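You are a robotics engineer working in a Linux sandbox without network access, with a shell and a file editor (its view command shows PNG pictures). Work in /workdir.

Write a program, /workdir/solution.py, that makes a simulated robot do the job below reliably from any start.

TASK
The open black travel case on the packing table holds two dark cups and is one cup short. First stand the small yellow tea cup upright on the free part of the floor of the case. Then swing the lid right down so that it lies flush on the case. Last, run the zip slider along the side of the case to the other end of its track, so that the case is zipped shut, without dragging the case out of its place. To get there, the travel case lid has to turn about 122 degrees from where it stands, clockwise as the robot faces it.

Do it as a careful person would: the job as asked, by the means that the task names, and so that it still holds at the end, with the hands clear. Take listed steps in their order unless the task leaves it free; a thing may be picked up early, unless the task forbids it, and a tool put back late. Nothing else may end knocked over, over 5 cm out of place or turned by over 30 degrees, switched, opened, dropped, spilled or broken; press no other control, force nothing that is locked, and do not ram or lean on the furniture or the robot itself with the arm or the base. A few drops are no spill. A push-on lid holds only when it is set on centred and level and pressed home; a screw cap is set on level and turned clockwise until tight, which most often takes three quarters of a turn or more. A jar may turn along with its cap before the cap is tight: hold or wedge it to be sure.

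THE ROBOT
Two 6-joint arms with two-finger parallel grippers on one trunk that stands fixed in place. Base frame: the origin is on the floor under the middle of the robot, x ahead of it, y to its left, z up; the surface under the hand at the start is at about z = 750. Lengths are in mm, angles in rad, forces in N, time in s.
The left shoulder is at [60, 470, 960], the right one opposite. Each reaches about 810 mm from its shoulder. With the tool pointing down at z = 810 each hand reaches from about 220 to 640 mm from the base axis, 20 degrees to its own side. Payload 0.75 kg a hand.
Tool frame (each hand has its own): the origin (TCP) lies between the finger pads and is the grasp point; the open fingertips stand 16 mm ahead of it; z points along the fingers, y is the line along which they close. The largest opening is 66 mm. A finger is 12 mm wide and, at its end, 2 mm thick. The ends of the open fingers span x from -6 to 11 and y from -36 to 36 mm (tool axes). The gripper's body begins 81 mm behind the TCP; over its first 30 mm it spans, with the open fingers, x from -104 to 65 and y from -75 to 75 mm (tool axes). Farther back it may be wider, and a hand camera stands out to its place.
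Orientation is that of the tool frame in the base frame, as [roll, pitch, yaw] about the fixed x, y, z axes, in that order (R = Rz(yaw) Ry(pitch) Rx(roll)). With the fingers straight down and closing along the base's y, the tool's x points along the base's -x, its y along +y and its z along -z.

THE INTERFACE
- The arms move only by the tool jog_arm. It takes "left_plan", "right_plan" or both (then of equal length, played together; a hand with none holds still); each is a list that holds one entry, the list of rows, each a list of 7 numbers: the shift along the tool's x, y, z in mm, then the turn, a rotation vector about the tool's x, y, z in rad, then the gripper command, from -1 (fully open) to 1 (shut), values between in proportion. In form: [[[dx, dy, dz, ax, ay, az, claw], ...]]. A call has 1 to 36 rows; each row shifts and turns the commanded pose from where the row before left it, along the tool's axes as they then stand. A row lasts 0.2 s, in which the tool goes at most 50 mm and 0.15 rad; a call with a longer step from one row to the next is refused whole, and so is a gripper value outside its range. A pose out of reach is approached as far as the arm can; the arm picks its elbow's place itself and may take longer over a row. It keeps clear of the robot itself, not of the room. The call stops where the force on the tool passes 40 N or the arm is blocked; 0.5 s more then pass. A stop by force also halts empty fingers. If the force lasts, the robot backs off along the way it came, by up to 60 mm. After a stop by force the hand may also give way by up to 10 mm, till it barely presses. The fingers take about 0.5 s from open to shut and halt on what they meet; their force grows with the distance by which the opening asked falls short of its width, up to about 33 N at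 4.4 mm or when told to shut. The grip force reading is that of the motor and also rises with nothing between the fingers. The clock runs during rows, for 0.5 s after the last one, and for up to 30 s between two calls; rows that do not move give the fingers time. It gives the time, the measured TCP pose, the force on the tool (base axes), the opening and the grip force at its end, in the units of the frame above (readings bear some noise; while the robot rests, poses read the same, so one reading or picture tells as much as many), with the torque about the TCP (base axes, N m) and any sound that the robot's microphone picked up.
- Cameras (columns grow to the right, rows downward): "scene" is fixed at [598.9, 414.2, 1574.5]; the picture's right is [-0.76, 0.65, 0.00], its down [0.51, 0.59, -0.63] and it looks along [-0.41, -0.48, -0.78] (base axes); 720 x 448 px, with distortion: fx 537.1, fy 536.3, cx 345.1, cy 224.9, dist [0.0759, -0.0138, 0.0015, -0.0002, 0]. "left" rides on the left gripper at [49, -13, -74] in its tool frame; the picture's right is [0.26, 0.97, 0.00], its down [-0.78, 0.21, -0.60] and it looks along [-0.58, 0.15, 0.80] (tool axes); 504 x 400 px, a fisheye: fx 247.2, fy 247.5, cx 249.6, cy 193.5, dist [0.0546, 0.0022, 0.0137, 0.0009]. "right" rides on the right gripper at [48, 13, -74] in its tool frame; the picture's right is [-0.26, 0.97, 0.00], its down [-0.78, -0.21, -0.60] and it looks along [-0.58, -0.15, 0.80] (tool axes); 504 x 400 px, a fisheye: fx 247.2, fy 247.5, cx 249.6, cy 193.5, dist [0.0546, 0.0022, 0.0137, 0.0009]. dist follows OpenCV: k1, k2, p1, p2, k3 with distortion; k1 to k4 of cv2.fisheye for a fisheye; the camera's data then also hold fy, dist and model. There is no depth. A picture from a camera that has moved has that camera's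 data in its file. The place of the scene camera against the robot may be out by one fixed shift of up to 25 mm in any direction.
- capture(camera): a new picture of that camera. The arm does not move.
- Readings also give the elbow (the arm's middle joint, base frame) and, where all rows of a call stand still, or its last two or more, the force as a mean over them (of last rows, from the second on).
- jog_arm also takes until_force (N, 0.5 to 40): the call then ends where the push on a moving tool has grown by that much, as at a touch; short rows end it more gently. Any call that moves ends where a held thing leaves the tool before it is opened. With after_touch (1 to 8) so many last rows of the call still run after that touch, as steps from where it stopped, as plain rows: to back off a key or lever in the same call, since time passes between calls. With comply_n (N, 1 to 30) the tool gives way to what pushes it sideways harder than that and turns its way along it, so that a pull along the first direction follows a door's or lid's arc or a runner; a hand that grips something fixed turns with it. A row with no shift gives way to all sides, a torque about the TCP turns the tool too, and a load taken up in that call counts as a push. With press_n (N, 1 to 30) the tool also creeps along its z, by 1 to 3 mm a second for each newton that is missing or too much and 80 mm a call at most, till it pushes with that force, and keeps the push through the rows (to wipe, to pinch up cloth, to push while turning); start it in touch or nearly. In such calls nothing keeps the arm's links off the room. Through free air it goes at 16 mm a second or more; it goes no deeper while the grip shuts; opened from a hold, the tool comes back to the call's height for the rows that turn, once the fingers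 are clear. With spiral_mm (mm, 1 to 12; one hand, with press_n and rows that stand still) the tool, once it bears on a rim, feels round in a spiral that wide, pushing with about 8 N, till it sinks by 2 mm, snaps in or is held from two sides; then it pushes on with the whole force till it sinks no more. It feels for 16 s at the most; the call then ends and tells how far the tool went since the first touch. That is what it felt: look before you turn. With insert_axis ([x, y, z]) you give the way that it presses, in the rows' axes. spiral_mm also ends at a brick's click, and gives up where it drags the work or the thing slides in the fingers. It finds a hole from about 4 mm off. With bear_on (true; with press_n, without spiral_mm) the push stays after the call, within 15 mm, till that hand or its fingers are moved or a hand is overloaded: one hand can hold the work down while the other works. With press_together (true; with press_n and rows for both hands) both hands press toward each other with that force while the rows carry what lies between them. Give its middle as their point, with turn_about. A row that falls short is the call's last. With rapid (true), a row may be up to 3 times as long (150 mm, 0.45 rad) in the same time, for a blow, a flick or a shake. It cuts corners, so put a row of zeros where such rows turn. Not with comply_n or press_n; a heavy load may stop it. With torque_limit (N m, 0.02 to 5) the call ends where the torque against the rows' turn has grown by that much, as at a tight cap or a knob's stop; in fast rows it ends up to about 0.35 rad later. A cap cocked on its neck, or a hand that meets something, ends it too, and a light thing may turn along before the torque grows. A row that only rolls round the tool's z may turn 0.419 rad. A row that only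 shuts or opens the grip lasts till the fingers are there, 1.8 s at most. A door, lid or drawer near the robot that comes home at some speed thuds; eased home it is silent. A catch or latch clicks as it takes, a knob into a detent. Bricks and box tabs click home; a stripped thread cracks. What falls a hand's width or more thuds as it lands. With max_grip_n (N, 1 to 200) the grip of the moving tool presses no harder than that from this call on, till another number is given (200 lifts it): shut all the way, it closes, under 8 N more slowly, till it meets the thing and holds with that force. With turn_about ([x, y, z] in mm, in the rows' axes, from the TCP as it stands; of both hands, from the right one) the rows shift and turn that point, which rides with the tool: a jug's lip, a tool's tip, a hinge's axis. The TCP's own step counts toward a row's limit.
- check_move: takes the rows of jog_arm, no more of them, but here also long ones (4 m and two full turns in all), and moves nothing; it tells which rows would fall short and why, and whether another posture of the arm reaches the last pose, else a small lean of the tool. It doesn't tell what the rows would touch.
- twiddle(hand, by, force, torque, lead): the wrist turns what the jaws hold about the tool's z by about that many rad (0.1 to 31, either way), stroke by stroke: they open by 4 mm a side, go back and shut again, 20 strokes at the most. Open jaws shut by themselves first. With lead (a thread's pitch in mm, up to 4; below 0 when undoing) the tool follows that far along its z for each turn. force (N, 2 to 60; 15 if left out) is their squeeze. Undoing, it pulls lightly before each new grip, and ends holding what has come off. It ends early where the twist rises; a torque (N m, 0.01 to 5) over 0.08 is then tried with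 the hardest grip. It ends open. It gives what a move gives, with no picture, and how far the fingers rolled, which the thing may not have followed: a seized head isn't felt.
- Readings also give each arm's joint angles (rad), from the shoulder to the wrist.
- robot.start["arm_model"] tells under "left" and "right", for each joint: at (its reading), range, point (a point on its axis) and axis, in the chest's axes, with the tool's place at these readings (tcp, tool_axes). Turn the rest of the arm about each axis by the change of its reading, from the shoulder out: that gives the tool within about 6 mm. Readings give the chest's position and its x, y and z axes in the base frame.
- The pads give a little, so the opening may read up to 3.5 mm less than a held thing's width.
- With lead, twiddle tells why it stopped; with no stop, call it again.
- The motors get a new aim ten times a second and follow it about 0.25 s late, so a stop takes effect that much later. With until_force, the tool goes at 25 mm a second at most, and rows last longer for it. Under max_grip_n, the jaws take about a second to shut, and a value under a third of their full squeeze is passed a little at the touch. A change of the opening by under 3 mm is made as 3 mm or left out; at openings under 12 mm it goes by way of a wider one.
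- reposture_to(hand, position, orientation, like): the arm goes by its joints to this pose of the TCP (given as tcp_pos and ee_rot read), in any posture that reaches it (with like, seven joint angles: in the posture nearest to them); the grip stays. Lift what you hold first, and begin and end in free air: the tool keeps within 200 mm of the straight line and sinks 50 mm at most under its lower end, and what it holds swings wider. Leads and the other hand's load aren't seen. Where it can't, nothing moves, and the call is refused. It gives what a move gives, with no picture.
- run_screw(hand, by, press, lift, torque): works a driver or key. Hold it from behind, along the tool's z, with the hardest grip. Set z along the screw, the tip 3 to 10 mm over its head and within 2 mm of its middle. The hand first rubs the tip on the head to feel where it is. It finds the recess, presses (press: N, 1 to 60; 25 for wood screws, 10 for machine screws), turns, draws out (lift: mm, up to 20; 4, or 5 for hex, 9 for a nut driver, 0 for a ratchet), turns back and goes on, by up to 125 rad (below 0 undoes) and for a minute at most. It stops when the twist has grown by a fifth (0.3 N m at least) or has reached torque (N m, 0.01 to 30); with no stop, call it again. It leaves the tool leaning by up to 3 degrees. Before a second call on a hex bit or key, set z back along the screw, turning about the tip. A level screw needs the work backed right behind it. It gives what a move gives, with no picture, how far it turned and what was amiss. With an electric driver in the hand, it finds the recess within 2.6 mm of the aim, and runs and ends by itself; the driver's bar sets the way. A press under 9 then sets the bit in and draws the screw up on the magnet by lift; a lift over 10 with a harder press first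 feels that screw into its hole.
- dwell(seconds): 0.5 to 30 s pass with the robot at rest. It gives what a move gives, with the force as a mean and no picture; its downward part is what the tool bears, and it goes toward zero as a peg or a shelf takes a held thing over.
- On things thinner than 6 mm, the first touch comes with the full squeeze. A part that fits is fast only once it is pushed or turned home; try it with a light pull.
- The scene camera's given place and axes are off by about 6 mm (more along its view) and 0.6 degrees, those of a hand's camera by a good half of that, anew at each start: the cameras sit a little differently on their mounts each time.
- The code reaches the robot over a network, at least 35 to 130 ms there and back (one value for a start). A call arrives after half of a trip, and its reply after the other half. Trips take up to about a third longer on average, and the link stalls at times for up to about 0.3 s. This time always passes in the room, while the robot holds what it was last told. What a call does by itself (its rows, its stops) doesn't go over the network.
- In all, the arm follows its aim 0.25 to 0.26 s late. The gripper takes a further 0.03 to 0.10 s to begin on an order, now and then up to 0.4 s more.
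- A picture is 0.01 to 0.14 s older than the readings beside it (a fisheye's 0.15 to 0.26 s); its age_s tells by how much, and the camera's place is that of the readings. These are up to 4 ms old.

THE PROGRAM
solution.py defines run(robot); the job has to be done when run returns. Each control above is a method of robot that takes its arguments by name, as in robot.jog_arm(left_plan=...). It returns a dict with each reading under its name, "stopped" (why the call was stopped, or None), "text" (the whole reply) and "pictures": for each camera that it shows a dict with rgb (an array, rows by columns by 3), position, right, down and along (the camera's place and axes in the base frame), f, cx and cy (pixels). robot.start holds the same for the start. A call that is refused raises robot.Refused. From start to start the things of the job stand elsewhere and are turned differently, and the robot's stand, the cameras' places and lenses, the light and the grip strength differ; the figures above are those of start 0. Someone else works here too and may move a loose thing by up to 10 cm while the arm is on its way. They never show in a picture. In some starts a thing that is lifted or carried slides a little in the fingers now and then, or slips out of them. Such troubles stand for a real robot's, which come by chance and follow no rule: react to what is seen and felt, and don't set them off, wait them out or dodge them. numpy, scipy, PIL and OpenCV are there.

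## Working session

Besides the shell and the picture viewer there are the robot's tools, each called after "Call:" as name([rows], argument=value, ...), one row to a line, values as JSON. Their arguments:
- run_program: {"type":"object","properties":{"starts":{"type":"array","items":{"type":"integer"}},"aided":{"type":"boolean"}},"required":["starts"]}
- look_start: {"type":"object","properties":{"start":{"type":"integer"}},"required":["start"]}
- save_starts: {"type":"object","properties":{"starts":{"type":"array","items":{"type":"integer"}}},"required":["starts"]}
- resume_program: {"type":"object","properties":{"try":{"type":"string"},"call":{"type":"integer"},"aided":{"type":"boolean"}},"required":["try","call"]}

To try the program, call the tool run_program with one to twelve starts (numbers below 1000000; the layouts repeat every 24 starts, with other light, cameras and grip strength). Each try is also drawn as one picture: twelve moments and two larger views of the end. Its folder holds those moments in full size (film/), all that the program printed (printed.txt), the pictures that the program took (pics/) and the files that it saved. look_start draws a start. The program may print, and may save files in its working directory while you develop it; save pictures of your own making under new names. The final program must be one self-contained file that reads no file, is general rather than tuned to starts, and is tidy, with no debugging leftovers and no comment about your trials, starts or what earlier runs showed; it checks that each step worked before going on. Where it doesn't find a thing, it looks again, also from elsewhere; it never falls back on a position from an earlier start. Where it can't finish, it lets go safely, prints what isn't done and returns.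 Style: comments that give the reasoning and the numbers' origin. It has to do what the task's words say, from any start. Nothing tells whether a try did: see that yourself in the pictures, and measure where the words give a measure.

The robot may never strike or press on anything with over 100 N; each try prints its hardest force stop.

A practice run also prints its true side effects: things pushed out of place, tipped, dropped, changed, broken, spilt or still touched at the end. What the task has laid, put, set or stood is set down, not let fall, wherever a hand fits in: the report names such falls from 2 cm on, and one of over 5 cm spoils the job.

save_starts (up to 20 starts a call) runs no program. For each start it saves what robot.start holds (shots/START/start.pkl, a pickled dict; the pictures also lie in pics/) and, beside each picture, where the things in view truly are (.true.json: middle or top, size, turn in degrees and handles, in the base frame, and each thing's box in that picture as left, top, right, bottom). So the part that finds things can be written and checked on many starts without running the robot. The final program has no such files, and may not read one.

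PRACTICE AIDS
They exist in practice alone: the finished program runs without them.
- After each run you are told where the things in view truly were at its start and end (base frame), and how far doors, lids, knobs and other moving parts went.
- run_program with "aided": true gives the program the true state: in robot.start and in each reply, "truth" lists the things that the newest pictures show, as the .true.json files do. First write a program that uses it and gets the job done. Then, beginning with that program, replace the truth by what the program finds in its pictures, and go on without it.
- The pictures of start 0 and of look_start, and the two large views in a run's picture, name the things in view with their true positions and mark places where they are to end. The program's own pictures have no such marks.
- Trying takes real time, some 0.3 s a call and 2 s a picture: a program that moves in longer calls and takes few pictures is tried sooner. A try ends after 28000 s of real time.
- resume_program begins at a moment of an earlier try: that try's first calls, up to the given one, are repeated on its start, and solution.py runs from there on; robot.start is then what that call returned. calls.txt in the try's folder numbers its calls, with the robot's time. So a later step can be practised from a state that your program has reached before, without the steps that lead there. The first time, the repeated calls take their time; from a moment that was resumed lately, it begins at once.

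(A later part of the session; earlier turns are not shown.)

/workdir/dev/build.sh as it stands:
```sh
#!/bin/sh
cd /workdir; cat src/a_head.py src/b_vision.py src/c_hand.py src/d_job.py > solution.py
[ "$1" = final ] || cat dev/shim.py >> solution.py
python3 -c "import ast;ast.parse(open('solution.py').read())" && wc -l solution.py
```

```bash
cd /workdir && cat src/b_vision.py
```

```text
# ---------------------------------------------------------------- pictures

class View:
    """A picture with its camera.  Fits may turn the camera about `pivot`."""

    def __init__(self, picture):
        self.rgb = picture['rgb'].astype(np.float32)
        red, green, blue = cv2.split(cv2.GaussianBlur(self.rgb, (0, 0), .7))
        self.gray = (red + green + blue) / 3
        # Dark for what is black or bluish, so that the lid stands out in glaring pictures too.
        self.shade = np.clip(2 * red - blue, red / 2, red)
        self.focal = np.array([picture['f'], picture['fy']])
        self.middle = np.array([picture['cx'], picture['cy']])
        self.dist = picture['dist']
        self.fisheye = picture['model'] == 'fisheye'
        self.place = self.pivot = np.array(picture['position'], float)
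        u, _, vt = np.linalg.svd(np.array([picture[k] for k in ('right', 'down', 'along')]).T)
        self.axes = u @ vt
        self.hidden = np.zeros(self.gray.shape, np.uint8)
        # How far the camera may be off, in height and in angle (the scene camera's figures).
        self.doubt_z, self.doubt_turn = 12., deg(.6)

    def pose(self, error):
        R = turn(error)
        return self.pivot + R @ (self.place - self.pivot), R @ self.axes

    def project(self, points, pose=None):
        place, axes = pose or (self.place, self.axes)
        x, y, z = np.moveaxis((points - place) @ axes, -1, 0)
        k = self.dist
        # The polynomials are capped outside the field of view, where they would fold back.
        if self.fisheye:
            r = np.hypot(x, y) + 1e-9
            t = np.arctan2(r, z)
            t2 = np.minimum(t * t, 2.5)
            gain = t / r * (1 + t2 * (k[0] + t2 * (k[1] + t2 * (k[2] + t2 * k[3]))))
            u, v = x * gain, y * gain
        else:
            x, y = x / np.maximum(z, 1), y / np.maximum(z, 1)
            r2 = np.minimum(x * x + y * y, 1.5)
            gain = 1 + r2 * (k[0] + r2 * (k[1] + r2 * k[4]))
            u = x * gain + 2 * k[2] * x * y + k[3] * (r2 + 2 * x * x)
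            v = y * gain + 2 * k[3] * x * y + k[2] * (r2 + 2 * y * y)
        return np.stack([u, v], -1) * self.focal + self.middle

    def shows(self, uv):
        """Which pixels lie in the picture and aren't covered by the hand's own fingers."""
        inside = ((uv > 3) & (uv < np.array(self.gray.shape[::-1]) - 4)).all(-1)
        return inside & (sample(self.hidden, uv, 0) == 0)

    def steps(self, uv, normal, reach):
        """Offset along each normal (px) of the best dark-to-light edge, and if there is one."""
        t = np.arange(-reach - 3, reach + 3.1, .5)
        line = sample(self.shade, uv[:, None] + t[:, None] * normal[:, None])
        # A ratio over 4 px favours black-on-table edges over the soft edges of shadows.
        contrast = np.log((line[:, 10:-2] + 15) / (line[:, 2:-10] + 15))
        best = np.argmax(contrast * (1 - .3 * (t[6:-6] / (reach + 1)) ** 2), 1)
        offset = t[6:-6][best]
        rise, between = np.maximum(np.diff(line), 0) ** 2, t[1:] - .25
        for _ in range(2):
            weight = rise * np.exp(-.5 * ((between - offset[:, None]) / 1.8) ** 2)
            offset = (weight * between).sum(1) / (weight.sum(1) + 1e-9)
        return offset, contrast[np.arange(len(uv)), best] > .4

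    def ridges(self, uv, normal, reach):
        """The same for the cup's bright lip; here `normal` is one millimetre long."""
        t = np.arange(-reach - 4, reach + 4.1, .25)
        line = np.log(sample(self.gray, uv[:, None] + t[:, None] * normal[:, None]) + 15)
        # The lip, 5 mm wide, stands out well from the inside but little from the table.
        crest = sum(line[:, 16 + i:len(t) - 16 + i] for i in range(-5, 6)) / 11
        contrast = crest - .7 * line[:, 1:-31] - .3 * line[:, 31:-1]
        best = np.argmax(contrast, 1)
        return t[16:-16][best], contrast[np.arange(len(uv)), best] > .06


def sample(image, uv, order=1):
    return map_coordinates(image, [uv[..., 1], uv[..., 0]], order=order, mode='nearest')


def normals(tangent):
    return unit(np.c_[-tangent[:, 1], tangent[:, 0]])


def matched(search, predict, x, normal, reach):
    """Look for a model's outline, predict(x), in the picture, along its normals.

    Returns a function: by how much the outline for other parameters misses what was found.
    """
    uv = predict(x)
    offset, found = search(uv, normal, reach)
    across = normal / (normal ** 2).sum(1, keepdims=True)
    return lambda x: np.where(found, ((predict(x) - uv) * across).sum(1) - offset, 99)


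def fit(match, guess, doubt, reaches, start=None):
    """Fit parameters, guessed to within `doubt`, with an ever shorter search for the outline.

    match(x, reach) gives a list of matched() outlines.  Returns the parameters and, for
    each point in view, whether it agrees with the picture.
    """
    guess, doubt = np.array(guess, float), np.array(doubt, float)
    x = guess if start is None else start
    for reach in reaches:
        outlines = match(x, reach)

        def miss(x):
            return np.concatenate([outline(x) for outline in outlines]) / (.3 + reach / 6)

        for _ in range(3):      # Gauss-Newton with Cauchy weights, in units of the doubts
            r = miss(x)
            J = np.array([miss(x + d) - r for d in np.diag(doubt * 1e-3)]) * 1e3
            weighted = J / (1 + r * r / 2)
            x = x - doubt * np.linalg.solve(weighted @ J.T + np.eye(len(x)),
                                            weighted @ r + (x - guess) / doubt)
    return x, np.abs(miss(x)) < 2


def table_map(view, height, step):
    """The picture laid flat at a height over all that the arms reach: points, pixels."""
    points = np.stack(np.meshgrid(np.arange(140., 640, step), np.arange(-620., 620, step), [height],
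                                  indexing='ij'), -1)[:, :, 0]
    return points, view.project(points)


def peaks(score, count, spacing):
    """Indices of the highest local maxima above zero, best first."""
    found = np.argwhere((score > 0) & (score == cv2.dilate(score, np.ones((spacing, spacing), np.uint8))))
    return sorted(map(tuple, found), key=lambda at: -score[at])[:count]


# ---------------------------------------------------------------- the hand's own fingers

# Outline of the +y finger as its camera sees it, y counted from the pad, and two convex
# hulls that cover the finger and its linkage (tool axes; measured from pictures).
FINGER = np.array([[14.4, 15.75, -15], [8, 2.4, 16.5], [8, 0, 16.5], [-1.7, 0, 16.5], [-23.9, 6.1, -45]])
FINGER_HULLS = [
    np.array([[9, -1, 18], [9, 4, 18], [-3, -1, 18], [17, 17, -15], [-32, 5, -62], [-25, 5, -90], [28, 8, -70]]),
    np.array([[17, 17, -15], [17, 3, -15], [28, 3, -28], [28, 36, -28], [34, 3, -40], [34, 38, -40],
              [28, 8, -70], [28, 40, -70], [-25, 40, -70], [-25, 5, -90]])]


def fit_mount(view, mount, opening):
    """Where a hand's camera truly sits on the tool, from the outline of the open fingers.

    The given mount is off by more than the 3 mm that the jaws leave beside the cup.
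    Returns None if too little of the fingers shows against a light background.
    """
    points, along = [], []
    for a, b, shares in [(0, 1, np.linspace(0, .95, 12)), (2, 3, np.linspace(.25, .75, 4)),
                         (3, 4, np.linspace(.05, 1, 14))]:
        points += [FINGER[a] + s * (FINGER[b] - FINGER[a]) + [0, opening / 2, 0] for s in shares]
        along += [unit(FINGER[b] - FINGER[a])] * len(shares)
    points = np.vstack([points, np.array(points) * [1, -1, 1]])
    along = np.vstack([along, np.array(along) * [-1, 1, -1]])

    def pose(x):
        return mount[0] + x[:3], turn(x[3:]) @ mount[1]

    def pixels(x, points=points):
        return view.project(points, pose(x))

    def match(x, reach):
        return [matched(view.steps, pixels, x, normals(pixels(x, points + along) - pixels(x)), reach)]

    x, agree = fit(match, np.zeros(6), [4, 3, 4] + [deg(.3)] * 3, (18, 12, 6, 3, 2))
    return pose(x) if agree.mean() > .88 else None


def hide_fingers(view, mount, opening):
    share = np.linspace(0, 1, 5)[:, None, None, None]
    for hull in FINGER_HULLS:
        # Points between the corners too, since the fisheye bends straight edges.
        points = (share * hull[:, None] + (1 - share) * hull).reshape(-1, 3) + [0, opening / 2, 0]
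        for side in (1, -1):
            uv = view.project(points * [1, side, 1], mount)
            cv2.fillConvexPoly(view.hidden, cv2.convexHull(uv.round().astype(np.int32)), 1)
    view.hidden = cv2.dilate(view.hidden, np.ones((9, 9), np.uint8))


# ---------------------------------------------------------------- the case

class Case(namedtuple('Case', 'origin yaw lid error agree')):
    """The case as one camera sees it; `error` is how that camera is truly turned."""

    def at(self, point):
        return self.origin + np.asarray(point, float) @ turn(UP * self.yaw).T

    def local(self, point):
        return (point - self.origin) @ turn(UP * self.yaw)

    def gap(self, points):
        """About how far points are outside the rim, seen from above; below zero inside."""
        return (rim_share(self.local(points)[..., :2]) - 1) * CASE_HALF[0]


def rim_share(xy):
    """1 on the rim, 0 in the middle of the case."""
    return (np.abs(xy / CASE_HALF) ** CASE_POWER).sum(-1) ** (1 / CASE_POWER)


def shell(profile):
    t = np.linspace(0, 2 * np.pi, 72, endpoint=False)
    ring = np.c_[np.cos(t), np.sin(t)]
    ring /= rim_share(ring * CASE_HALF)[:, None]
    return np.vstack([np.c_[ring * (CASE_HALF - inset), np.full(len(t), z)] for z, inset in profile])


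BASE_SHELL = shell(BASE_PROFILE)
LID_SHELL = shell(LID_PROFILE) - [0, HINGE[1], 0]


def on_lid(points, angle):
    """Points given from the hinge, in the lid's axes, in the case's frame."""
    return HINGE + np.asarray(points, float) @ turn([-angle, 0, 0]).T


def silhouette(body, eye):
    """Points 6 mm apart on the outline of a convex body as seen from `eye`."""
    ahead = unit(body.mean(0) - eye)
    side = unit(np.cross(ahead, [1, .1, .2]))
    flat = (body - eye) @ np.c_[side, np.cross(ahead, side)] / np.maximum((body - eye) @ ahead, 1)[:, None]
    corners = cv2.convexHull(flat.astype(np.float32), returnPoints=False)[:, 0]
    loop = body[np.r_[corners, corners[0]]]
    way = np.r_[0, np.cumsum(np.linalg.norm(np.diff(loop, axis=0), axis=1))]
    return np.stack([np.interp(np.arange(0, way[-1], 6), way, c) for c in loop.T], -1)


def match_case(view, x, reach):
    """x holds the case's origin, its yaw, the lid's angle and the camera's error."""
    eye = (view.pose(x[5:])[0] - x[:3]) @ turn(UP * x[3])
    base = silhouette(BASE_SHELL, eye)
    lid = silhouette(LID_SHELL, (eye - HINGE) @ turn([-x[4], 0, 0]))

    def pixels(x):
        return view.project(x[:3] + np.vstack([base, on_lid(lid, x[4])]) @ turn(UP * x[3]).T, view.pose(x[5:]))

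    loops, normal, free = np.split(pixels(x), [len(base)]), [], []
    for loop, other in (loops, loops[::-1]):    # where one part lies before the other, there is no edge
        n = normals(np.roll(loop, -1, 0) - np.roll(loop, 1, 0))
        n *= np.sign(((loop - loop.mean(0)) * n).sum())
        other = other.astype(np.float32)
        clear = [max(cv2.pointPolygonTest(other, tuple(at), False) for at in pair) < 0
                 for pair in zip(loop, loop + 3 * n)]
        normal.append(n)
        free.append(view.shows(loop) & view.shows(loop + 3 * n) & clear)
    free = np.concatenate(free)
    return matched(view.steps, lambda x: pixels(x)[free], x, np.vstack(normal)[free], reach)


def fit_case(views, guess, doubt_yaw):
    """Fit the dark silhouette of base and lid in views of one camera.  None unless half of it agrees."""
    x = np.r_[guess.origin, guess.yaw, guess.lid]
    x, agree = fit(lambda x, reach: [match_case(view, x, reach) for view in views], np.r_[x, 0, 0, 0],
                   [40, 40, views[0].doubt_z, doubt_yaw, deg(3)] + [views[0].doubt_turn] * 3,
                   (20, 12, 7, 4, 3, 2), np.r_[x, guess.error])
    # 50 points are 300 mm of outline, nearly half of the way round the base.
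    return Case(x[:3], x[3], x[4], x[5:], agree.sum()) if agree.sum() > max(.5 * len(agree), 50) else None


def find_case(view, lid, near=None, doubt_yaw=deg(10)):
    """Search the table for the case, or only the 15 cm round an earlier sighting."""
    step = 5.
    points, uv = table_map(view, TABLE + CASE_RIM, step)
    shown = view.shows(uv)
    if not shown.any():
        return None
    shade = sample(view.shade, uv)
    # +1 where it is dark (under half the table's brightness), -1 where light.
    black = (np.where(shade < .5 * np.percentile(shade[shown], 75), 1, -1) * shown).astype(np.float32)
    size = rim_share(np.stack(np.mgrid[-35:36, -35:36], -1) * step)
    inside, around = size < .9, (size > 1.15) & (size < 1.45)
    score = cv2.filter2D(black, -1, inside / inside.sum() - around / around.sum(), borderType=cv2.BORDER_CONSTANT)
    if near:
        score *= np.linalg.norm(points - near.at(UP * CASE_RIM), axis=-1) < 150
    # The lid is such a black patch too: the full silhouette tells them apart.
    guesses = [points[at] - UP * CASE_RIM for at in peaks(score - .4, 3, 15)] + ([near.origin] if near else [])
    cases = [fit_case([view], Case(guess, near.yaw if near else 0., lid, np.zeros(3), 0), doubt_yaw)
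             for guess in guesses]
    return max(filter(None, cases), key=lambda case: case.agree, default=None)


def find_tab(view, case):
    """Where to pinch the slider's tab, a bar that sticks out over the table; in the case's frame."""
    step = .5
    x, y = TAB[0] + np.arange(-20, 5, step), np.arange(TRACK[0] - 25, TRACK[1] + 25, step)
    uv = view.project(case.at(np.stack(np.meshgrid(x, y, [TAB[2]], indexing='ij'), -1)[:, :, 0]),
                      view.pose(case.error))
    # The metal is dark or shines, by the angle; it is also cooler in colour than wood and shadows.
    red, green, blue = (np.log(sample(view.rgb[..., c], uv) + 15) for c in range(3))
    colour = cv2.blur(np.dstack([green, 3 * (red - blue)]), (9, 3))
    colour[~view.shows(uv)] = np.nan
    # Against the table 8 mm to either side.
    contrast = np.nan_to_num(np.minimum(*(np.linalg.norm(colour - np.roll(colour, side, 1), axis=-1)
                                          for side in (16, -16))))[:, 16:-16]
    bar, y = contrast[x > TAB[0] - 4].mean(0), y[16:-16]
    if bar.max() < .35:
        return None
    middle = np.average(y, weights=np.maximum(bar - bar.max() / 2, 0) * (np.abs(y - y[bar.argmax()]) < 6))
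    # It ends where the contrast, followed outward, has fallen to half.
    faded = (contrast[:, np.abs(y - middle).argmin()] < bar.max() / 2) & (x < TAB[0])
    return np.array([x[faded][-1] + TAB_END, middle, TAB[2]]) if faded.any() else None


# ---------------------------------------------------------------- the cup

Cup = namedtuple('Cup', 'foot tilt')
CIRCLE = np.array([level(a) for a in np.linspace(0, 2 * np.pi, 48, endpoint=False)])


def fit_cup(view, foot):
    """Fit the circle of the cup's lip.  None unless it shows well and the inside is yellow."""

    def pixels(x, radius=LIP_RADIUS):
        return view.project(x[:3] + UP * LIP_HEIGHT + (radius + x[5]) * CIRCLE @ turn([x[3], x[4], 0]).T)

    def match(x, reach):
        free = view.shows(pixels(x))
        outward = pixels(x, LIP_RADIUS + 1) - pixels(x)
        return [matched(view.ridges, lambda x: pixels(x)[free], x, outward[free], reach)]

    # The lip's apparent radius is doubtful by half a pixel; from afar it tells no depth.
    blur = .5 * np.linalg.norm(foot - view.place) / view.focal[0]
    x, agree = fit(match, np.r_[foot, 0, 0, 0],
                   [15, 15, view.doubt_z, view.doubt_turn, view.doubt_turn, blur], (6, 4, 2, 2))
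    if agree.sum() < max(.7 * len(agree), 24):
        return None
    uv = pixels(x, 19)
    red, green, blue = (np.median(sample(c, uv[view.shows(uv)])) + 1 for c in np.moveaxis(view.rgb, -1, 0))
    # Green over blue is about 1.3 in the yellow cup, 1 in white ones and 0.8 in the dark ones.
    yellow = green > 1.1 * blue and red < 1.3 * green and green > .25 * np.percentile(view.gray, 90)
    return Cup(x[:3], np.hypot(x[3], x[4])) if yellow else None


def find_cup(view, near=None, radius=130.):
    """Search the table for the cup, or only round where it was seen or put."""
    step = 2.
    points, uv = table_map(view, (TABLE if near is None else near[2]) + LIP_HEIGHT, step)
    light = np.log(sample(view.gray, uv) + 15).astype(np.float32)
    score = np.zeros_like(light)
    for scale in (.93, 1., 1.07):       # a camera's height is only roughly known
        total = 0
        for out in CIRCLE[::2]:
            lip, inner, outer = (np.roll(light, -np.round(out[:2] * r * scale / step).astype(int), (0, 1))
                                 for r in (LIP_RADIUS, LIP_RADIUS - 6, LIP_RADIUS + 6))
            # Capped, so that only a ring that is bright all the way round scores.
            total = total + np.clip(lip - inner, -.3, .15) + np.clip(lip - outer, -.3, .05)
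        score = np.maximum(score, total / 24)
    score *= view.shows(uv)
    if near is not None:
        score *= np.linalg.norm(points[..., :2] - near[:2], axis=-1) < radius
    cups = (fit_cup(view, points[at] - UP * LIP_HEIGHT) for at in peaks(score - .05, 8, 15))
    return next(filter(None, cups), None)
```

```bash
cd /workdir && cat src/c_hand.py
```

```text
# ---------------------------------------------------------------- the arms

class Hand:
    """One arm, moved by its measured pose in the base frame."""

    JOINTS = [0, 1, 3, 4, 5, 6]         # the model's third joint doesn't exist on these arms

    def __init__(self, robot, side, rest):
        self.robot, self.side, self.rest = robot, side, rest
        self.model = {k: np.array(v) for k, v in robot.start['arm_model'][side].items()}
        self.chest = np.array(robot.start['chest position'])
        self.shoulder = self.chest + self.model['point'][1]
        self.read(robot.start)
        camera = View(robot.start['pictures'][side])
        self.mount = self.R.T @ (camera.place - self.p), self.R.T @ camera.axes
        self.claw = -1.
        self.sync()

    def read(self, reply):
        self.p = np.array(reply[self.side + '_tcp_pos'], float)
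        self.R = Rotation.from_euler('xyz', reply[self.side + '_ee_rot']).as_matrix()
        self.q = np.array(reply[self.side + '_joint angles'])[self.JOINTS]
        self.opening = reply[self.side + '_opening']

    def sync(self, command=None):
        """Take up the pose that the robot holds as its aim; rows are steps from there."""
        self.command = self.goal = command or (self.p, self.R)
        self.drag = np.zeros(6)         # the way each joint last moved, -1 to 1
        self.trim = np.zeros(3)         # what lead() has been found to miss hereabouts

    def chain(self, q):
        """Tool pose and Jacobian at these joint angles."""
        R, shift, joints = np.eye(3), self.chest, []
        for i, angle in zip(self.JOINTS, q):
            point, axis = self.model['point'][i], self.model['axis'][i]
            joints.append((R @ point + shift, R @ axis))
            step = turn(axis * (angle - self.model['at'][i]))
            R, shift = R @ step, shift + R @ (point - step @ point)
        p = R @ self.model['tcp'] + shift
        return p, R @ self.model['tool_axes'].T, np.array([np.r_[np.cross(a, p - o), a] for o, a in joints]).T

    def solve(self, p, R, q):
        """Joint angles near q for a pose, with their Jacobian (damped Newton steps)."""
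        scale = np.array([1, 1, 1, 200, 200, 200])      # the wrist is 200 mm behind the TCP
        for _ in range(60):
            at, axes, J = self.chain(q)
            miss = np.r_[p - at, turn_vector(R @ axes.T)] * scale
            A = J * scale[:, None]
            q = np.clip(q + np.linalg.solve(A.T @ A + 20 * np.eye(6), A.T @ miss), *self.model['range'][self.JOINTS].T)
            if np.linalg.norm(miss) < .5:
                return q, J
        raise Setback(f'the {self.side} hand cannot reach {p.round()}')

    def heading(self, p):
        return np.arctan2(p[1] - self.shoulder[1], p[0] - self.shoulder[0])

    def lean_for(self, p):
        """The least lean, from 10 degrees on, that keeps the elbow well bent at p.

        The wrist reaches 606 mm; beyond 570 friction reads nearly as a force stop.
        """
        for lean in deg(np.arange(10, 40)):
            if np.linalg.norm(p - 200 * aim(self.heading(p), lean)[:, 2] - self.shoulder) < 570:
                break
        return lean

    def send(self, poses, **options):
        """Run through commanded poses, in rows under the limits of 50 mm and 0.15 rad."""
        rows, reached = [], []
        p0, R0 = self.command
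        for p, R in poses:
            spin = turn_vector(R0.T @ R)
            n = int(max(np.linalg.norm(p - p0) / 48, np.linalg.norm(spin) / .14)) + 1
            for i in range(n):
                rows.append([*((p - p0) / n @ R0 @ turn(spin * i / n)), *spin / n, self.claw])
                reached.append((p0 + (p - p0) * (i + 1) / n, R0 @ turn(spin * (i + 1) / n)))
            p0, R0 = p, R
        for i in range(0, len(rows), 36):
            reply = self.robot.jog_arm(**{self.side + '_plan': [np.array(rows[i:i + 36]).tolist()]}, **options)
            self.read(reply)
            if reply['stopped'] or 'out of reach' in reply['text']:
                self.sync()
                raise Setback(f"the {self.side} hand was stopped: {reply['stopped'] or 'out of reach'}")
            self.command = reached[i:i + 36][-1]

    def reaches(self, R, *points):
        """Whether the robot would follow this path; it won't come near its own stand."""
        rows, (p0, R0) = [], self.command
        for p in points:
            rows.append([*((p - p0) @ R0), *turn_vector(R0.T @ R), self.claw])
            p0, R0 = p, R
        return 'fall short' not in self.robot.check_move(**{self.side + '_plan': [np.array(rows).tolist()]})['text']

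    def lead(self, J, drag):
        """Shift and turn by which the aim must lead the tool, for the joints' friction and sag.

        The figures (mrad) are fitted to commanded and measured poses of free moves; the
        shoulder's grow with its load.  Without them the hand sinks by 15 to 30 mm whenever
        the shoulder changes direction.
        """
        load = abs(J[2, 1]) / 430
        friction = np.array([3.2, 3 + 13.5 * load, 7.5, 3.4, 3.7, 4])
        sag = np.array([0, -21.5 * load, -4.5, 0, 0, 0])
        return np.split(J @ (friction * drag + sag) / 1000, 2)

    def move(self, *points, R=None, step=35., push=0.):
        """Go straight through points, `step` mm a row, and turn to R on the way to the first.

        `push` offsets the aim, for a force on what the hand touches.
        """
        p0, R0, drag, poses = self.p, self.goal[1], self.drag, []
        R = R0 if R is None else R
        q, _ = self.solve(p0, R0, self.q)
        for p in points:
            spin = turn_vector(R @ R0.T)
            n = int(max(np.linalg.norm(p - p0) / step, np.linalg.norm(spin) / .1)) + 1
            for share in np.arange(1, n + 1) / n:
                at, axes, before = p0 + share * (p - p0), turn(share * spin) @ R0, q
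                q, J = self.solve(at, axes, q)
                drag = np.clip(drag + (q - before) / .003, -1, 1)
                shift, twist = self.lead(J, drag)
                poses.append((at + shift + self.trim + push, turn(twist) @ axes))
            p0, R0 = p, R
        self.goal, self.drag = (p0, R), drag
        self.send(poses)
        self.trim *= np.exp(-np.linalg.norm(poses[-1][0] - poses[0][0]) / 150)

    def settle(self, within=3., across=None):
        """Correct what the last free move has missed; `across` is a limit along the jaws' line."""
        for _ in range(3):
            miss = self.goal[0] - self.p
            if np.linalg.norm(miss) < within and abs(miss @ self.R[:, 1]) < (across or within):
                break
            self.trim = np.clip(self.trim + .6 * miss, -10, 10)
            self.move(self.goal[0])

    def nudge(self, shift):
        """Shift the aim itself, as needed in contact, where it sets the force."""
        n = int(np.linalg.norm(shift) / 6) + 1
        self.send([(self.command[0] + shift * (i + 1) / n, self.command[1]) for i in range(n)])

    def feel_down(self, most):
        """Lower until something below holds the hand back by 7 mm, about 4 N; then ease off."""
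        lead = self.command[0][2] - self.p[2]
        for _ in range(int(most / 3)):
            before = self.p[2]
            self.nudge(-3 * UP)
            if before - self.p[2] > 1.5:        # still sinking freely
                lead = self.command[0][2] - self.p[2]
            elif self.command[0][2] - self.p[2] < min(lead, 2) - 7:
                break
        self.nudge(5 * UP)

    def grip(self, opening, **options):
        self.claw = 1 - opening / 33
        self.send([self.command], **options)
        self.wait(.7)

    def wait(self, seconds):
        self.read(self.robot.dwell(seconds=seconds))

    def go_to_rest(self):
        """A move by the joints, which also makes the robot's aim exactly known."""
        p, R = self.rest
        self.read(self.robot.reposture_to(hand=self.side, position=p.tolist(),
                                          orientation=Rotation.from_matrix(R).as_euler('xyz').tolist()))
        self.sync(self.rest)

    def look(self):
        self.wait(.5)                   # the picture is up to 0.26 s old
        view = View(self.robot.capture(camera=self.side)['pictures'][self.side])
        view.pivot, view.place, view.axes = self.p, self.p + self.R @ self.mount[0], self.R @ self.mount[1]
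        view.doubt_z, view.doubt_turn = 10., deg(3)     # how far a hand lies off its readings
        hide_fingers(view, self.mount, self.opening)
        return view

    def calibrate(self):
        """Measure the camera's mount.  The fingers stay put in the picture while the hand
        turns, so each pixel's brightest value shows them free of dark things behind."""
        p, brightest = self.rest[0], 0
        for n, (swing, lean) in enumerate([(0, 5), (0, -15), (30, -5), (-30, -5), (0, 25), (30, 20)]):
            self.move(p, R=aim(self.heading(p) + deg(swing), deg(lean)))
            view = self.look()
            view.shade = brightest = np.maximum(brightest, view.shade)
            mount = fit_mount(view, self.mount, self.opening) if n else None
            if mount:
                self.mount = mount
                break
        else:
            print(f'The {self.side} camera could not be calibrated; going on with its given mount.')
        self.move(p, R=self.rest[1])
```

```bash
cd /workdir && cat src/d_job.py
```

```text
# ---------------------------------------------------------------- the job

# Tool points: on the pads where they meet the cup's lip (11 mm short of their ends,
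# since the fingers' linkage has to stay above the case's rim), and where they meet the tab.
CUP_GRIP = np.array([2., 0., 5.])
TAB_GRIP = np.array([2., 0., 9.])
FINGER_END = 16.
# Where the hand stops and looks on its way to the cup: (short of the grip, over it).  The jaws
# leave only 3 mm a side, so they come down behind the cup, where it is narrow, and slide on.
STATIONS = [(30, 100), (22, 38), (24, 0)]


class Job:
    def __init__(self, robot):
        self.robot = robot
        # Rest poses: high over the table and out to the sides, clear of each other's work.
        self.left = Hand(robot, 'left', (np.array([300., 400., 1090.]), aim(deg(-16), deg(5))))
        self.right = Hand(robot, 'right', (np.array([290., -330., 1030.]), aim(deg(31), deg(5))))
        self.case = None                # latest sighting, from any camera
        self.from_afar = None           # a clear sighting by the scene camera

    def scene(self):
        return View(self.robot.capture(camera='scene')['pictures']['scene'])

    def sweep(self, hand):
        """Views from a hand of all the table that it reaches, for a thing that wasn't found."""
        toward = 1 if hand is self.right else -1
        self.rise(hand)
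        for heading, radius in [(30, 260), (60, 300), (55, 430), (30, 420), (5, 400), (0, 250)]:
            heading = deg(heading * toward)
            p = hand.shoulder + radius * level(heading) + UP * 100
            hand.move(p, R=aim(heading, deg(8)))
            yield hand.look()

    def rise(self, hand, height=280.):
        """Straight up; 280 mm takes the fingertips above the upright lid."""
        if hand.p[2] < TABLE + height - 10:
            p = np.r_[hand.p[:2], TABLE + height]
            if hand.p[2] < TABLE + 150:
                hand.move(hand.p + UP * 70, step=20)
            hand.move(p, R=aim(hand.heading(p), hand.lean_for(p)))

    def retire(self, hand):
        self.rise(hand)
        hand.move(hand.rest[0], R=hand.rest[1])

    # ---- finding things

    def locate_case(self, hand, lid):
        """A first guess of the case: by the scene camera, or else by a hand's."""
        case = find_case(self.scene(), lid)
        if case and case.agree > 100:
            self.from_afar = case
        if not case:
            case = next(filter(None, (find_case(view, lid) for view in self.sweep(hand))), None)
        if not case:
            raise Setback('the case is nowhere to be seen')
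        self.case = case

    def case_place(self):
        """Where the shut case appears to the scene camera: off by a fixed shift, but steady to
        1 mm.  None if an arm hides so much of it that the fit goes astray."""
        if not self.from_afar:
            return None
        view = self.scene()
        case = fit_case([view], self.from_afar._replace(lid=LID_DOWN), deg(3))
        if not case or abs(case.lid - LID_DOWN) > deg(3.5) or abs(case.origin[2] - self.from_afar.origin[2]) > 12:
            return None
        ray = (case.at(UP * CASE_RIM) - view.place) @ turn(case.error)
        return view.place + ray * (TABLE + CASE_RIM - view.place[2]) / ray[2]

    def inspect_case(self, hand, lid, aside=(0, 0, 0)):
        """Measure the case from above with a hand's camera; returns it and the view."""
        if self.case is None:
            self.locate_case(hand, lid)
        for attempt in range(4):
            near = self.case._replace(yaw=(self.from_afar or self.case).yaw)
            # The camera sees what lies short of the fingertips and between the fingers.
            if hand is self.right:
                p = near.at(FREE_SPOT + UP * 185)
                p -= 65 * level(hand.heading(p))
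                R = aim(hand.heading(p), hand.lean_for(p + UP * 30))
            else:
                p, R = near.at(TAB + [-20, 0, 190]), aim(near.yaw, deg(10))
            hand.move(p + ([-20, -25, 25] if attempt == 2 else aside), R=R)
            view = hand.look()
            case = find_case(view, lid, near, deg(1.5 if self.from_afar else 10))
            if case:
                self.case = case
                if np.linalg.norm((case.origin - near.origin)[:2]) < 45:
                    return case, view
            elif attempt == 2:
                self.locate_case(hand, lid)
        self.case = None
        raise Setback(f'the {hand.side} camera does not make out the case')

    # ---- step 1: the cup

    def pack_cup(self):
        hand = self.right
        guess = find_cup(self.scene())      # before the arm can hide it
        case, view = self.inspect_case(hand, LID_OPEN)
        cup = find_cup(view, case.at(FREE_SPOT), 90)
        if not self.stands_well(cup, case):
            cup = cup or guess or next(filter(None, map(find_cup, self.sweep(hand))), None)
            if not cup:
                raise Setback('the yellow cup is nowhere to be seen')
            # The cup is taken with the lean that the arm needs at the case, to stay upright.
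            lean = hand.lean_for(case.at(FREE_SPOT + UP * 110))
            hang = self.take_cup(np.r_[cup.foot[:2], TABLE], lean, case)
            self.set_cup_down(case, lean, hang)
            case, view = self.inspect_case(hand, LID_OPEN)
            if not self.stands_well(find_cup(view, case.at(FREE_SPOT), 90), case):
                raise Setback('the cup is not seen standing on the free floor')
        self.retire(hand)

    @staticmethod
    def stands_well(cup, case):
        """Upright, on the floor, and clear of the walls and the dark cups (by 22 mm either way)."""
        if not cup:
            return False
        off = case.local(cup.foot) - FREE_SPOT
        return abs(off[0]) < 28 and abs(off[1]) < 20 and abs(off[2]) < 12 and cup.tilt < deg(12)

    @staticmethod
    def grip_point(foot, R, short=0., high=0.):
        """The TCP for a grip on the cup's lip, or that far short of it and over it."""
        ahead = np.cross(R[:, 1], UP)
        return foot + UP * (CUP_HEIGHT - 2.5 + high) - R @ CUP_GRIP - short * ahead

    def plan_grip(self, foot, lean, case):
        """Tool axes for the grip: as near as can be to straight on from the shoulder, with the
        fingers clear of the case's wall and the hand clear of the robot's own stand."""
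        hand, options = self.right, []
        side = np.sign(case.gap(foot))
        for swing in (0, 20, -20, 40, -40, 60, -60, 80, 100, 120):
            heading = hand.heading(foot) + deg(swing)
            # Corners of the strip that the open fingers sweep at the height of the rim.
            swept = [foot + a * level(heading) + b * level(heading + np.pi / 2)
                     for a in (-40, -15, 10) for b in (-46, 46)]
            room = min(6, (side * case.gap(np.array(swept))).min())
            # With the fingers upright the cup is set down tilted, so that comes last.
            options += [(abs(swing) - 20 * room, aim(heading, max(lean, hand.lean_for(foot + UP * 130)))),
                        (abs(swing) - 20 * room + 150, aim(heading, 0))]
        margin = np.array([-6., 0., -4.])       # for what the nearer looks will change
        for _, R in sorted(options, key=lambda option: option[0]):
            if hand.reaches(R, *(self.grip_point(foot + margin, R, *station) for station in STATIONS + [(0, 0)])):
                return R
        return None

    def take_cup(self, foot, lean, case):
        """Grip the cup across its lip.  Returns where its foot then is, in the tool's axes."""
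        hand = self.right
        R = aim(hand.heading(foot), max(lean, hand.lean_for(foot + UP * 130)))
        station = 0
        for _ in range(12):
            hand.move(self.grip_point(foot, R, *STATIONS[station]), R=R, step=10 if station else 35)
            hand.settle(5 if station else 10)
            cup = find_cup(hand.look(), foot)
            if not cup:
                raise Setback('the cup is not where it was seen')
            shift, foot = np.linalg.norm(cup.foot - foot), cup.foot
            if station == 0:
                before, R = R, self.plan_grip(foot, lean, case)
                if R is None:
                    raise Setback('the right hand finds no way to grip the cup')
                station += shift < 35 and np.linalg.norm(turn_vector(R @ before.T)) < deg(25)
            elif shift > (15, 6)[station - 1]:      # more than a camera's error: it was moved
                hand.move(np.r_[hand.p[:2], foot[2] + CUP_HEIGHT + 70], step=15)
                station = 0
            elif station == 1:
                station = 2
            else:
                break
        else:
            raise Setback('the hand does not get lined up with the cup')
        hand.move(self.grip_point(foot, R, 18), step=5)
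        hand.settle(5, across=1.3)
        hand.move(self.grip_point(foot, R), step=5)
        hand.settle(3.5)
        hand.grip(0, max_grip_n=22)
        if not 50 < hand.opening < 62:
            raise Setback(f'the jaws closed to {hand.opening} mm, not on the 60 mm cup')
        return (foot - hand.p) @ R

    def set_cup_down(self, case, lean, hang):
        hand = self.right
        spot = case.at(FREE_SPOT)
        R = aim(hand.heading(spot), lean)
        hang = R @ hang
        over = spot - hang + UP * (CASE_RIM - CASE_FLOOR + 22)
        hand.move(np.r_[hand.p[:2], over[2]], step=12)
        hand.move(over, R=R, step=20)
        # The cup may have slid in the fingers.
        view = hand.look()
        if hand.opening < 45:
            raise Setback('the cup has slipped out')
        cup = find_cup(view, hand.p + hang, 30)
        hand.move(spot - (cup.foot - hand.p if cup else hang) + UP * 12, step=8)
        hand.feel_down(36)
        hand.grip(66)
        hand.move(hand.p + UP * 60 - 12 * level(hand.heading(spot)), step=10)

    # ---- step 2: the lid

    def close_lid(self):
        hand = self.left
        case, _ = self.inspect_case(hand, self.case.lid if self.case else LID_OPEN)
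        if case.lid > deg(40):
            # Shut fingers come down behind the lid, 27 mm short of its edge, and follow its
            # arc just on its back.  From 60 degrees on it sinks by its own weight.
            def behind(angle, out):
                return case.at(on_lid([0, -188, out], deg(angle))) + UP * FINGER_END

            R = aim(case.yaw - np.pi / 2, 0)
            start = behind(np.degrees(max(case.lid, LID_OPEN)), 88)
            self.rise(hand, 300)
            hand.claw = 1.
            hand.move(np.r_[start[:2], TABLE + 300], R=R)
            hand.move(start, step=25)
            hand.move(*[behind(angle, 45) for angle in (120, 110, 100, 90, 80, 70, 60)], step=12)
            hand.wait(2)
            hand.claw = -1.
            hand.move(hand.p + UP * 40)
            self.case = case._replace(lid=LID_DOWN)
            case, _ = self.inspect_case(hand, LID_DOWN)
        if case.lid > deg(12):
            raise Setback(f'the lid stands at {np.degrees(case.lid):.0f} degrees')
        # Press it right down: 12 mm past the touch is about 6 N on this soft arm.  Under that
        # load the fingertips would slip outward and shove the case, so the stroke slants inward.
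        top = case.at(on_lid([0, -137, 47], LID_DOWN)) + UP * FINGER_END
        slant = UP + .35 * level(hand.heading(top))
        hand.claw = 1.
        hand.move(top + 30 * slant, R=aim(hand.heading(top), deg(10)))
        hand.move(top - 12 * slant, step=6)
        hand.wait(1)
        hand.move(hand.p + UP * 70, step=15)
        hand.claw = -1.

    # ---- step 3: the zip

    def slider(self):
        """The case, its slider's tab and the view; glare can hide the tab from one place."""
        for aside in ([0, 0, 0], [25, 0, -50], [-25, 25, -30], [10, -30, -30]):
            case, view = self.inspect_case(self.left, LID_DOWN, aside)
            tab = find_tab(view, case)
            if tab is not None:
                return case, tab, view
        raise Setback('the zip slider does not show')

    def zip_up(self):
        case, tab, view = self.slider()
        # From above, the tab's place along the track reads true within 2 mm.
        if tab[1] < TRACK[1] - 2.5:
            self.pinch_tab(case, tab, view)
            self.pull_tab(case.yaw, TRACK[1] - max(tab[1], TRACK[0]))
            case, tab, _ = self.slider()
            if tab[1] < TRACK[1] - 2.5:
                raise Setback(f'the slider is {TRACK[1] - tab[1]:.0f} mm short of the end')
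        self.retire(self.left)

    def pinch_tab(self, case, tab, view):
        hand = self.left
        # One view from above can't tell the hand's tilt from a shift; a second, nearer one can.
        hand.move(case.at(tab + UP * 100), R=aim(case.yaw, deg(12)))
        nearer = hand.look()
        case = fit_case([view, nearer], case, deg(1.5))
        if not case:
            raise Setback('the case does not show from close by')
        seen = find_tab(nearer, case)
        R = aim(case.yaw, deg(20))      # this lean keeps the fingers' front edge off the lid
        p, ahead = case.at(tab if seen is None else seen) - R @ TAB_GRIP, level(case.yaw)
        hand.move(p - 25 * ahead + UP * 60, R=turn(-case.error) @ R)
        hand.grip(36)
        hand.move(p - 10 * ahead + UP * 22, step=10)
        hand.settle(3)
        hand.move(p, step=6)
        hand.settle(2.5)
        hand.grip(0)
        if not 4 < hand.opening < 11:
            raise Setback(f'the jaws closed to {hand.opening} mm, not on the 8 mm tab')

    def pull_tab(self, yaw, way):
        """The slider runs about as hard as the light case slides, and pressing on the lid would
        clamp it.  So the pinch keeps the case from turning, and bears down on the tab for the
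        friction that holds the case: aiming 9 mm low gives 5 N, and from 12 mm the case tips."""
        hand, along = self.left, level(yaw + np.pi / 2)
        start, place = hand.p, self.case_place()
        lag = 6.                        # the soft arm trails by `lag` under the pull
        for _ in range(10):
            rest = way + 4 - (hand.p - start) @ along       # 4 mm more, to get right home
            goal = np.r_[hand.p[:2], max(hand.p[2], start[2] - 8)] + min(rest, 17) * along
            hand.move(goal, step=9, push=lag * along - 9 * UP)
            if rest <= 17 or hand.opening < 4:
                break
            lag = np.clip(lag + (goal - hand.p) @ along, 2, 11)
            now = self.case_place()
            if place is not None and now is not None and np.linalg.norm(now - place) > 10:
                print('The case begins to slide; taking the slider anew.')
                break
        hand.grip(40)
        hand.claw = -1.
        hand.move(hand.p - 30 * level(yaw) + UP * 60, step=15)

    def let_go(self, hand):
        """After a setback: put down what is held, open, and get clear, as far as each goes."""
        with suppress(Setback, self.robot.Refused):
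            if hand.claw > 0 and hand.opening > 45:
                hand.feel_down(120)
        with suppress(Setback, self.robot.Refused):
            if hand.opening > 3:        # shut, empty fingers could shove things by opening
                hand.grip(66 if hand.opening > 40 else 36)
        with suppress(Setback, self.robot.Refused):
            self.rise(hand)
        with suppress(Setback, self.robot.Refused):
            hand.go_to_rest()
            hand.grip(66)


def run(robot):
    job = Job(robot)
    steps = [(job.pack_cup, job.right, 'standing the cup in the case'),
             (job.close_lid, job.left, 'closing the lid'),
             (job.zip_up, job.left, 'running the zip')]
    for hand in (job.left, job.right):
        hand.go_to_rest()
        hand.calibrate()
    for number, (step, hand, name) in enumerate(steps):
        for _ in range(6):
            try:
                step()
                print('Done:', name)
                break
            except (Setback, robot.Refused) as why:
                print(f'Setback in {name}: {why}')
                job.let_go(hand)
        else:
            print('Not done:', ', '.join(name for _, _, name in steps[number:]))
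            return
```

```bash
cd /workdir && dev/build.sh && cat dev/shim.py && cat dev/sum.py
```

```text
1025 solution.py


# ======== development shim (not part of the final program)
import pickle as _pk, traceback as _tb, sys as _sys
_run = run
_LOG = []
_TXT = []; _T = [0]
np.set_printoptions(precision=1, suppress=True, linewidth=200)
def _say(*a): _TXT.append(' '.join(map(str, a)))
def _truth(r):
    t = r.get('truth')
    if t is None: return
    t = t.get('things', t) if isinstance(t, dict) else t
    o = []
    for x in t:
        if x['name'] == 'tea cup' and x['size'][0] == 60 and x['centre'][0] < 700: o.append(('cup', x['centre'], x['tilt']))
        if x['name'] == 'travel case' and 'centre' in x: o.append(('case', x['centre'], x['yaw'], x['tilt']))
        if 'now' in x and x['name'] in ('travel case lid', 'zip slider'): o.append((x['name'][-3:], x['now']))
    if o != _T[0]: _say('      TRUTH', *o)
    _T[0] = o
class _Proxy:
    def __init__(s, r): s._r = r; s.start = r.start; s.Refused = r.Refused; _LOG.append(('start', {}, r.start))
    def __getattr__(s, n):
        def f(**k):
            out = getattr(s._r, n)(**k); _LOG.append((n, k, out))
            if n == 'capture': _say('  capture', len(_LOG) - 1, k['camera']); _truth(out)
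            if n == 'check_move': _say('  check', out['text'][:110])
            if out.get('stopped'): _say('  STOPPED', out['text'][:600])
            return out
        return f
def _wrap(name, fmt):
    f = globals()[name]
    def g(*a, **k):
        r = f(*a, **k); _say('    ', name, 'None' if r is None else fmt(r, *a)); return r
    globals()[name] = g
_wrap('find_case', lambda c, *a: f'{c.origin} yaw,lid {np.degrees([c.yaw, c.lid])} err {np.degrees(c.error)} n {c.agree}')
_fc = fit_case
def fit_case(views, *a):
    c = _fc(views, *a)
    if len(views) > 1: _say('     fit2', c and f'{c.origin} yaw,lid {np.degrees([c.yaw, c.lid])} err {np.degrees(c.error)} n {c.agree}')
    return c
_wrap('find_cup', lambda c, *a: f'{c.foot} tilt {np.degrees(c.tilt):.1f}')
_wrap('find_tab', lambda t, *a: f'{t}')
_wrap('fit_mount', lambda m, v, m0, o: f'{m[0]} change {m[0] - m0[0]} {np.degrees(turn_vector(m[1] @ m0[1].T))}')
_cp = Job.case_place
def _c(self):
    r = _cp(self); _say('     place', r); return r
Job.case_place = _c
_send = Hand.send
_MOVES = []
def _s(self, poses, **k):
    try: _send(self, poses, **k)
    finally:
        who = _sys._getframe(1).f_code.co_name + '<' + _sys._getframe(2).f_code.co_name
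        r = _LOG[-1][2]
        _MOVES.append((who, self.side, self.command, self.p, self.R, self.q, self.drag.copy()))
        _say(len(_LOG) - 1, who, self.side[0], 't', r['clock'], self.p, 'miss', self.goal[0] - self.p if who[:4] == 'move' else '', 'lead', self.command[0] - self.p, 'F', r[self.side + '_force'], 'op', self.opening, r[self.side + '_finger_force'], [l for l in r['text'].split('\n') if 'sound' in l or 'hear' in l] or '')
Hand.send = _s
_print = print
def print(*a): _say('PRINT', *a); _print(*a)
def run(robot):
    try: _run(_Proxy(robot))
    except Exception: print(_tb.format_exc())
    _pk.dump(_LOG, open('calls.pkl', 'wb')); _pk.dump(_MOVES, open('moves.pkl', 'wb')); open('log.txt', 'w').write('\n'.join(_TXT) + '\n')
"""one line per run: setbacks, true end state, largest case shift"""
import sys,re,pickle,numpy as np
for run in sys.argv[1:]:
    t=open(run+'/log.txt').read()
    cs=[np.array(eval(m[0]))[:2] for m in re.findall(r"\('case', (\[[^]]*\]), ([-\d.]+)",t)]
    marks={}
    for key,tag in(('Done: standing','cup'),('Done: closing','lid')):
        i=t.find(key); m=re.search(r"\('case', (\[[^]]*\])",t[i:]) if i>0 else None
        if m: marks[tag]=(np.array(eval(m[1]))[:2]-cs[0]).astype(int).tolist()
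    cups=[eval(c) for c in re.findall(r"\('cup', (\[[^]]*\])",t)]
    moved=[c for c in cups if c[2]<770 and np.hypot(c[0]-cups[0][0],c[1]-cups[0][1])>3]
    if cs: print(run[5:],marks,'end',(cs[-1]-cs[0]).astype(int).tolist(),'max',int(max(np.linalg.norm(c-cs[0]) for c in cs)),'cup',(np.array(cups[-1][:2])-cs[-1]).astype(int).tolist(),'moved' if moved else '',moved[-1] if moved else '')
    pl=re.findall(r'place (None|\[[^]]*\])',t); P=[np.array(p[1:-1].split(),float) for p in pl if p!='None']
    print('     places',len(P),'of',len(pl),'spread',P and round(max(np.linalg.norm(p-P[0]) for p in P),1),'tilt',max([0]+[int(x) for x in re.findall(r"\('case', \[[^]]*\], [-\d.]+, (\d+)",t)]))
    for l in t.split('\n'):
        if 'Setback' in l or 'slide;' in l or 'Trace' in l or 'Not done' in l or 'calibrated' in l: print('    ',l[:140])
```

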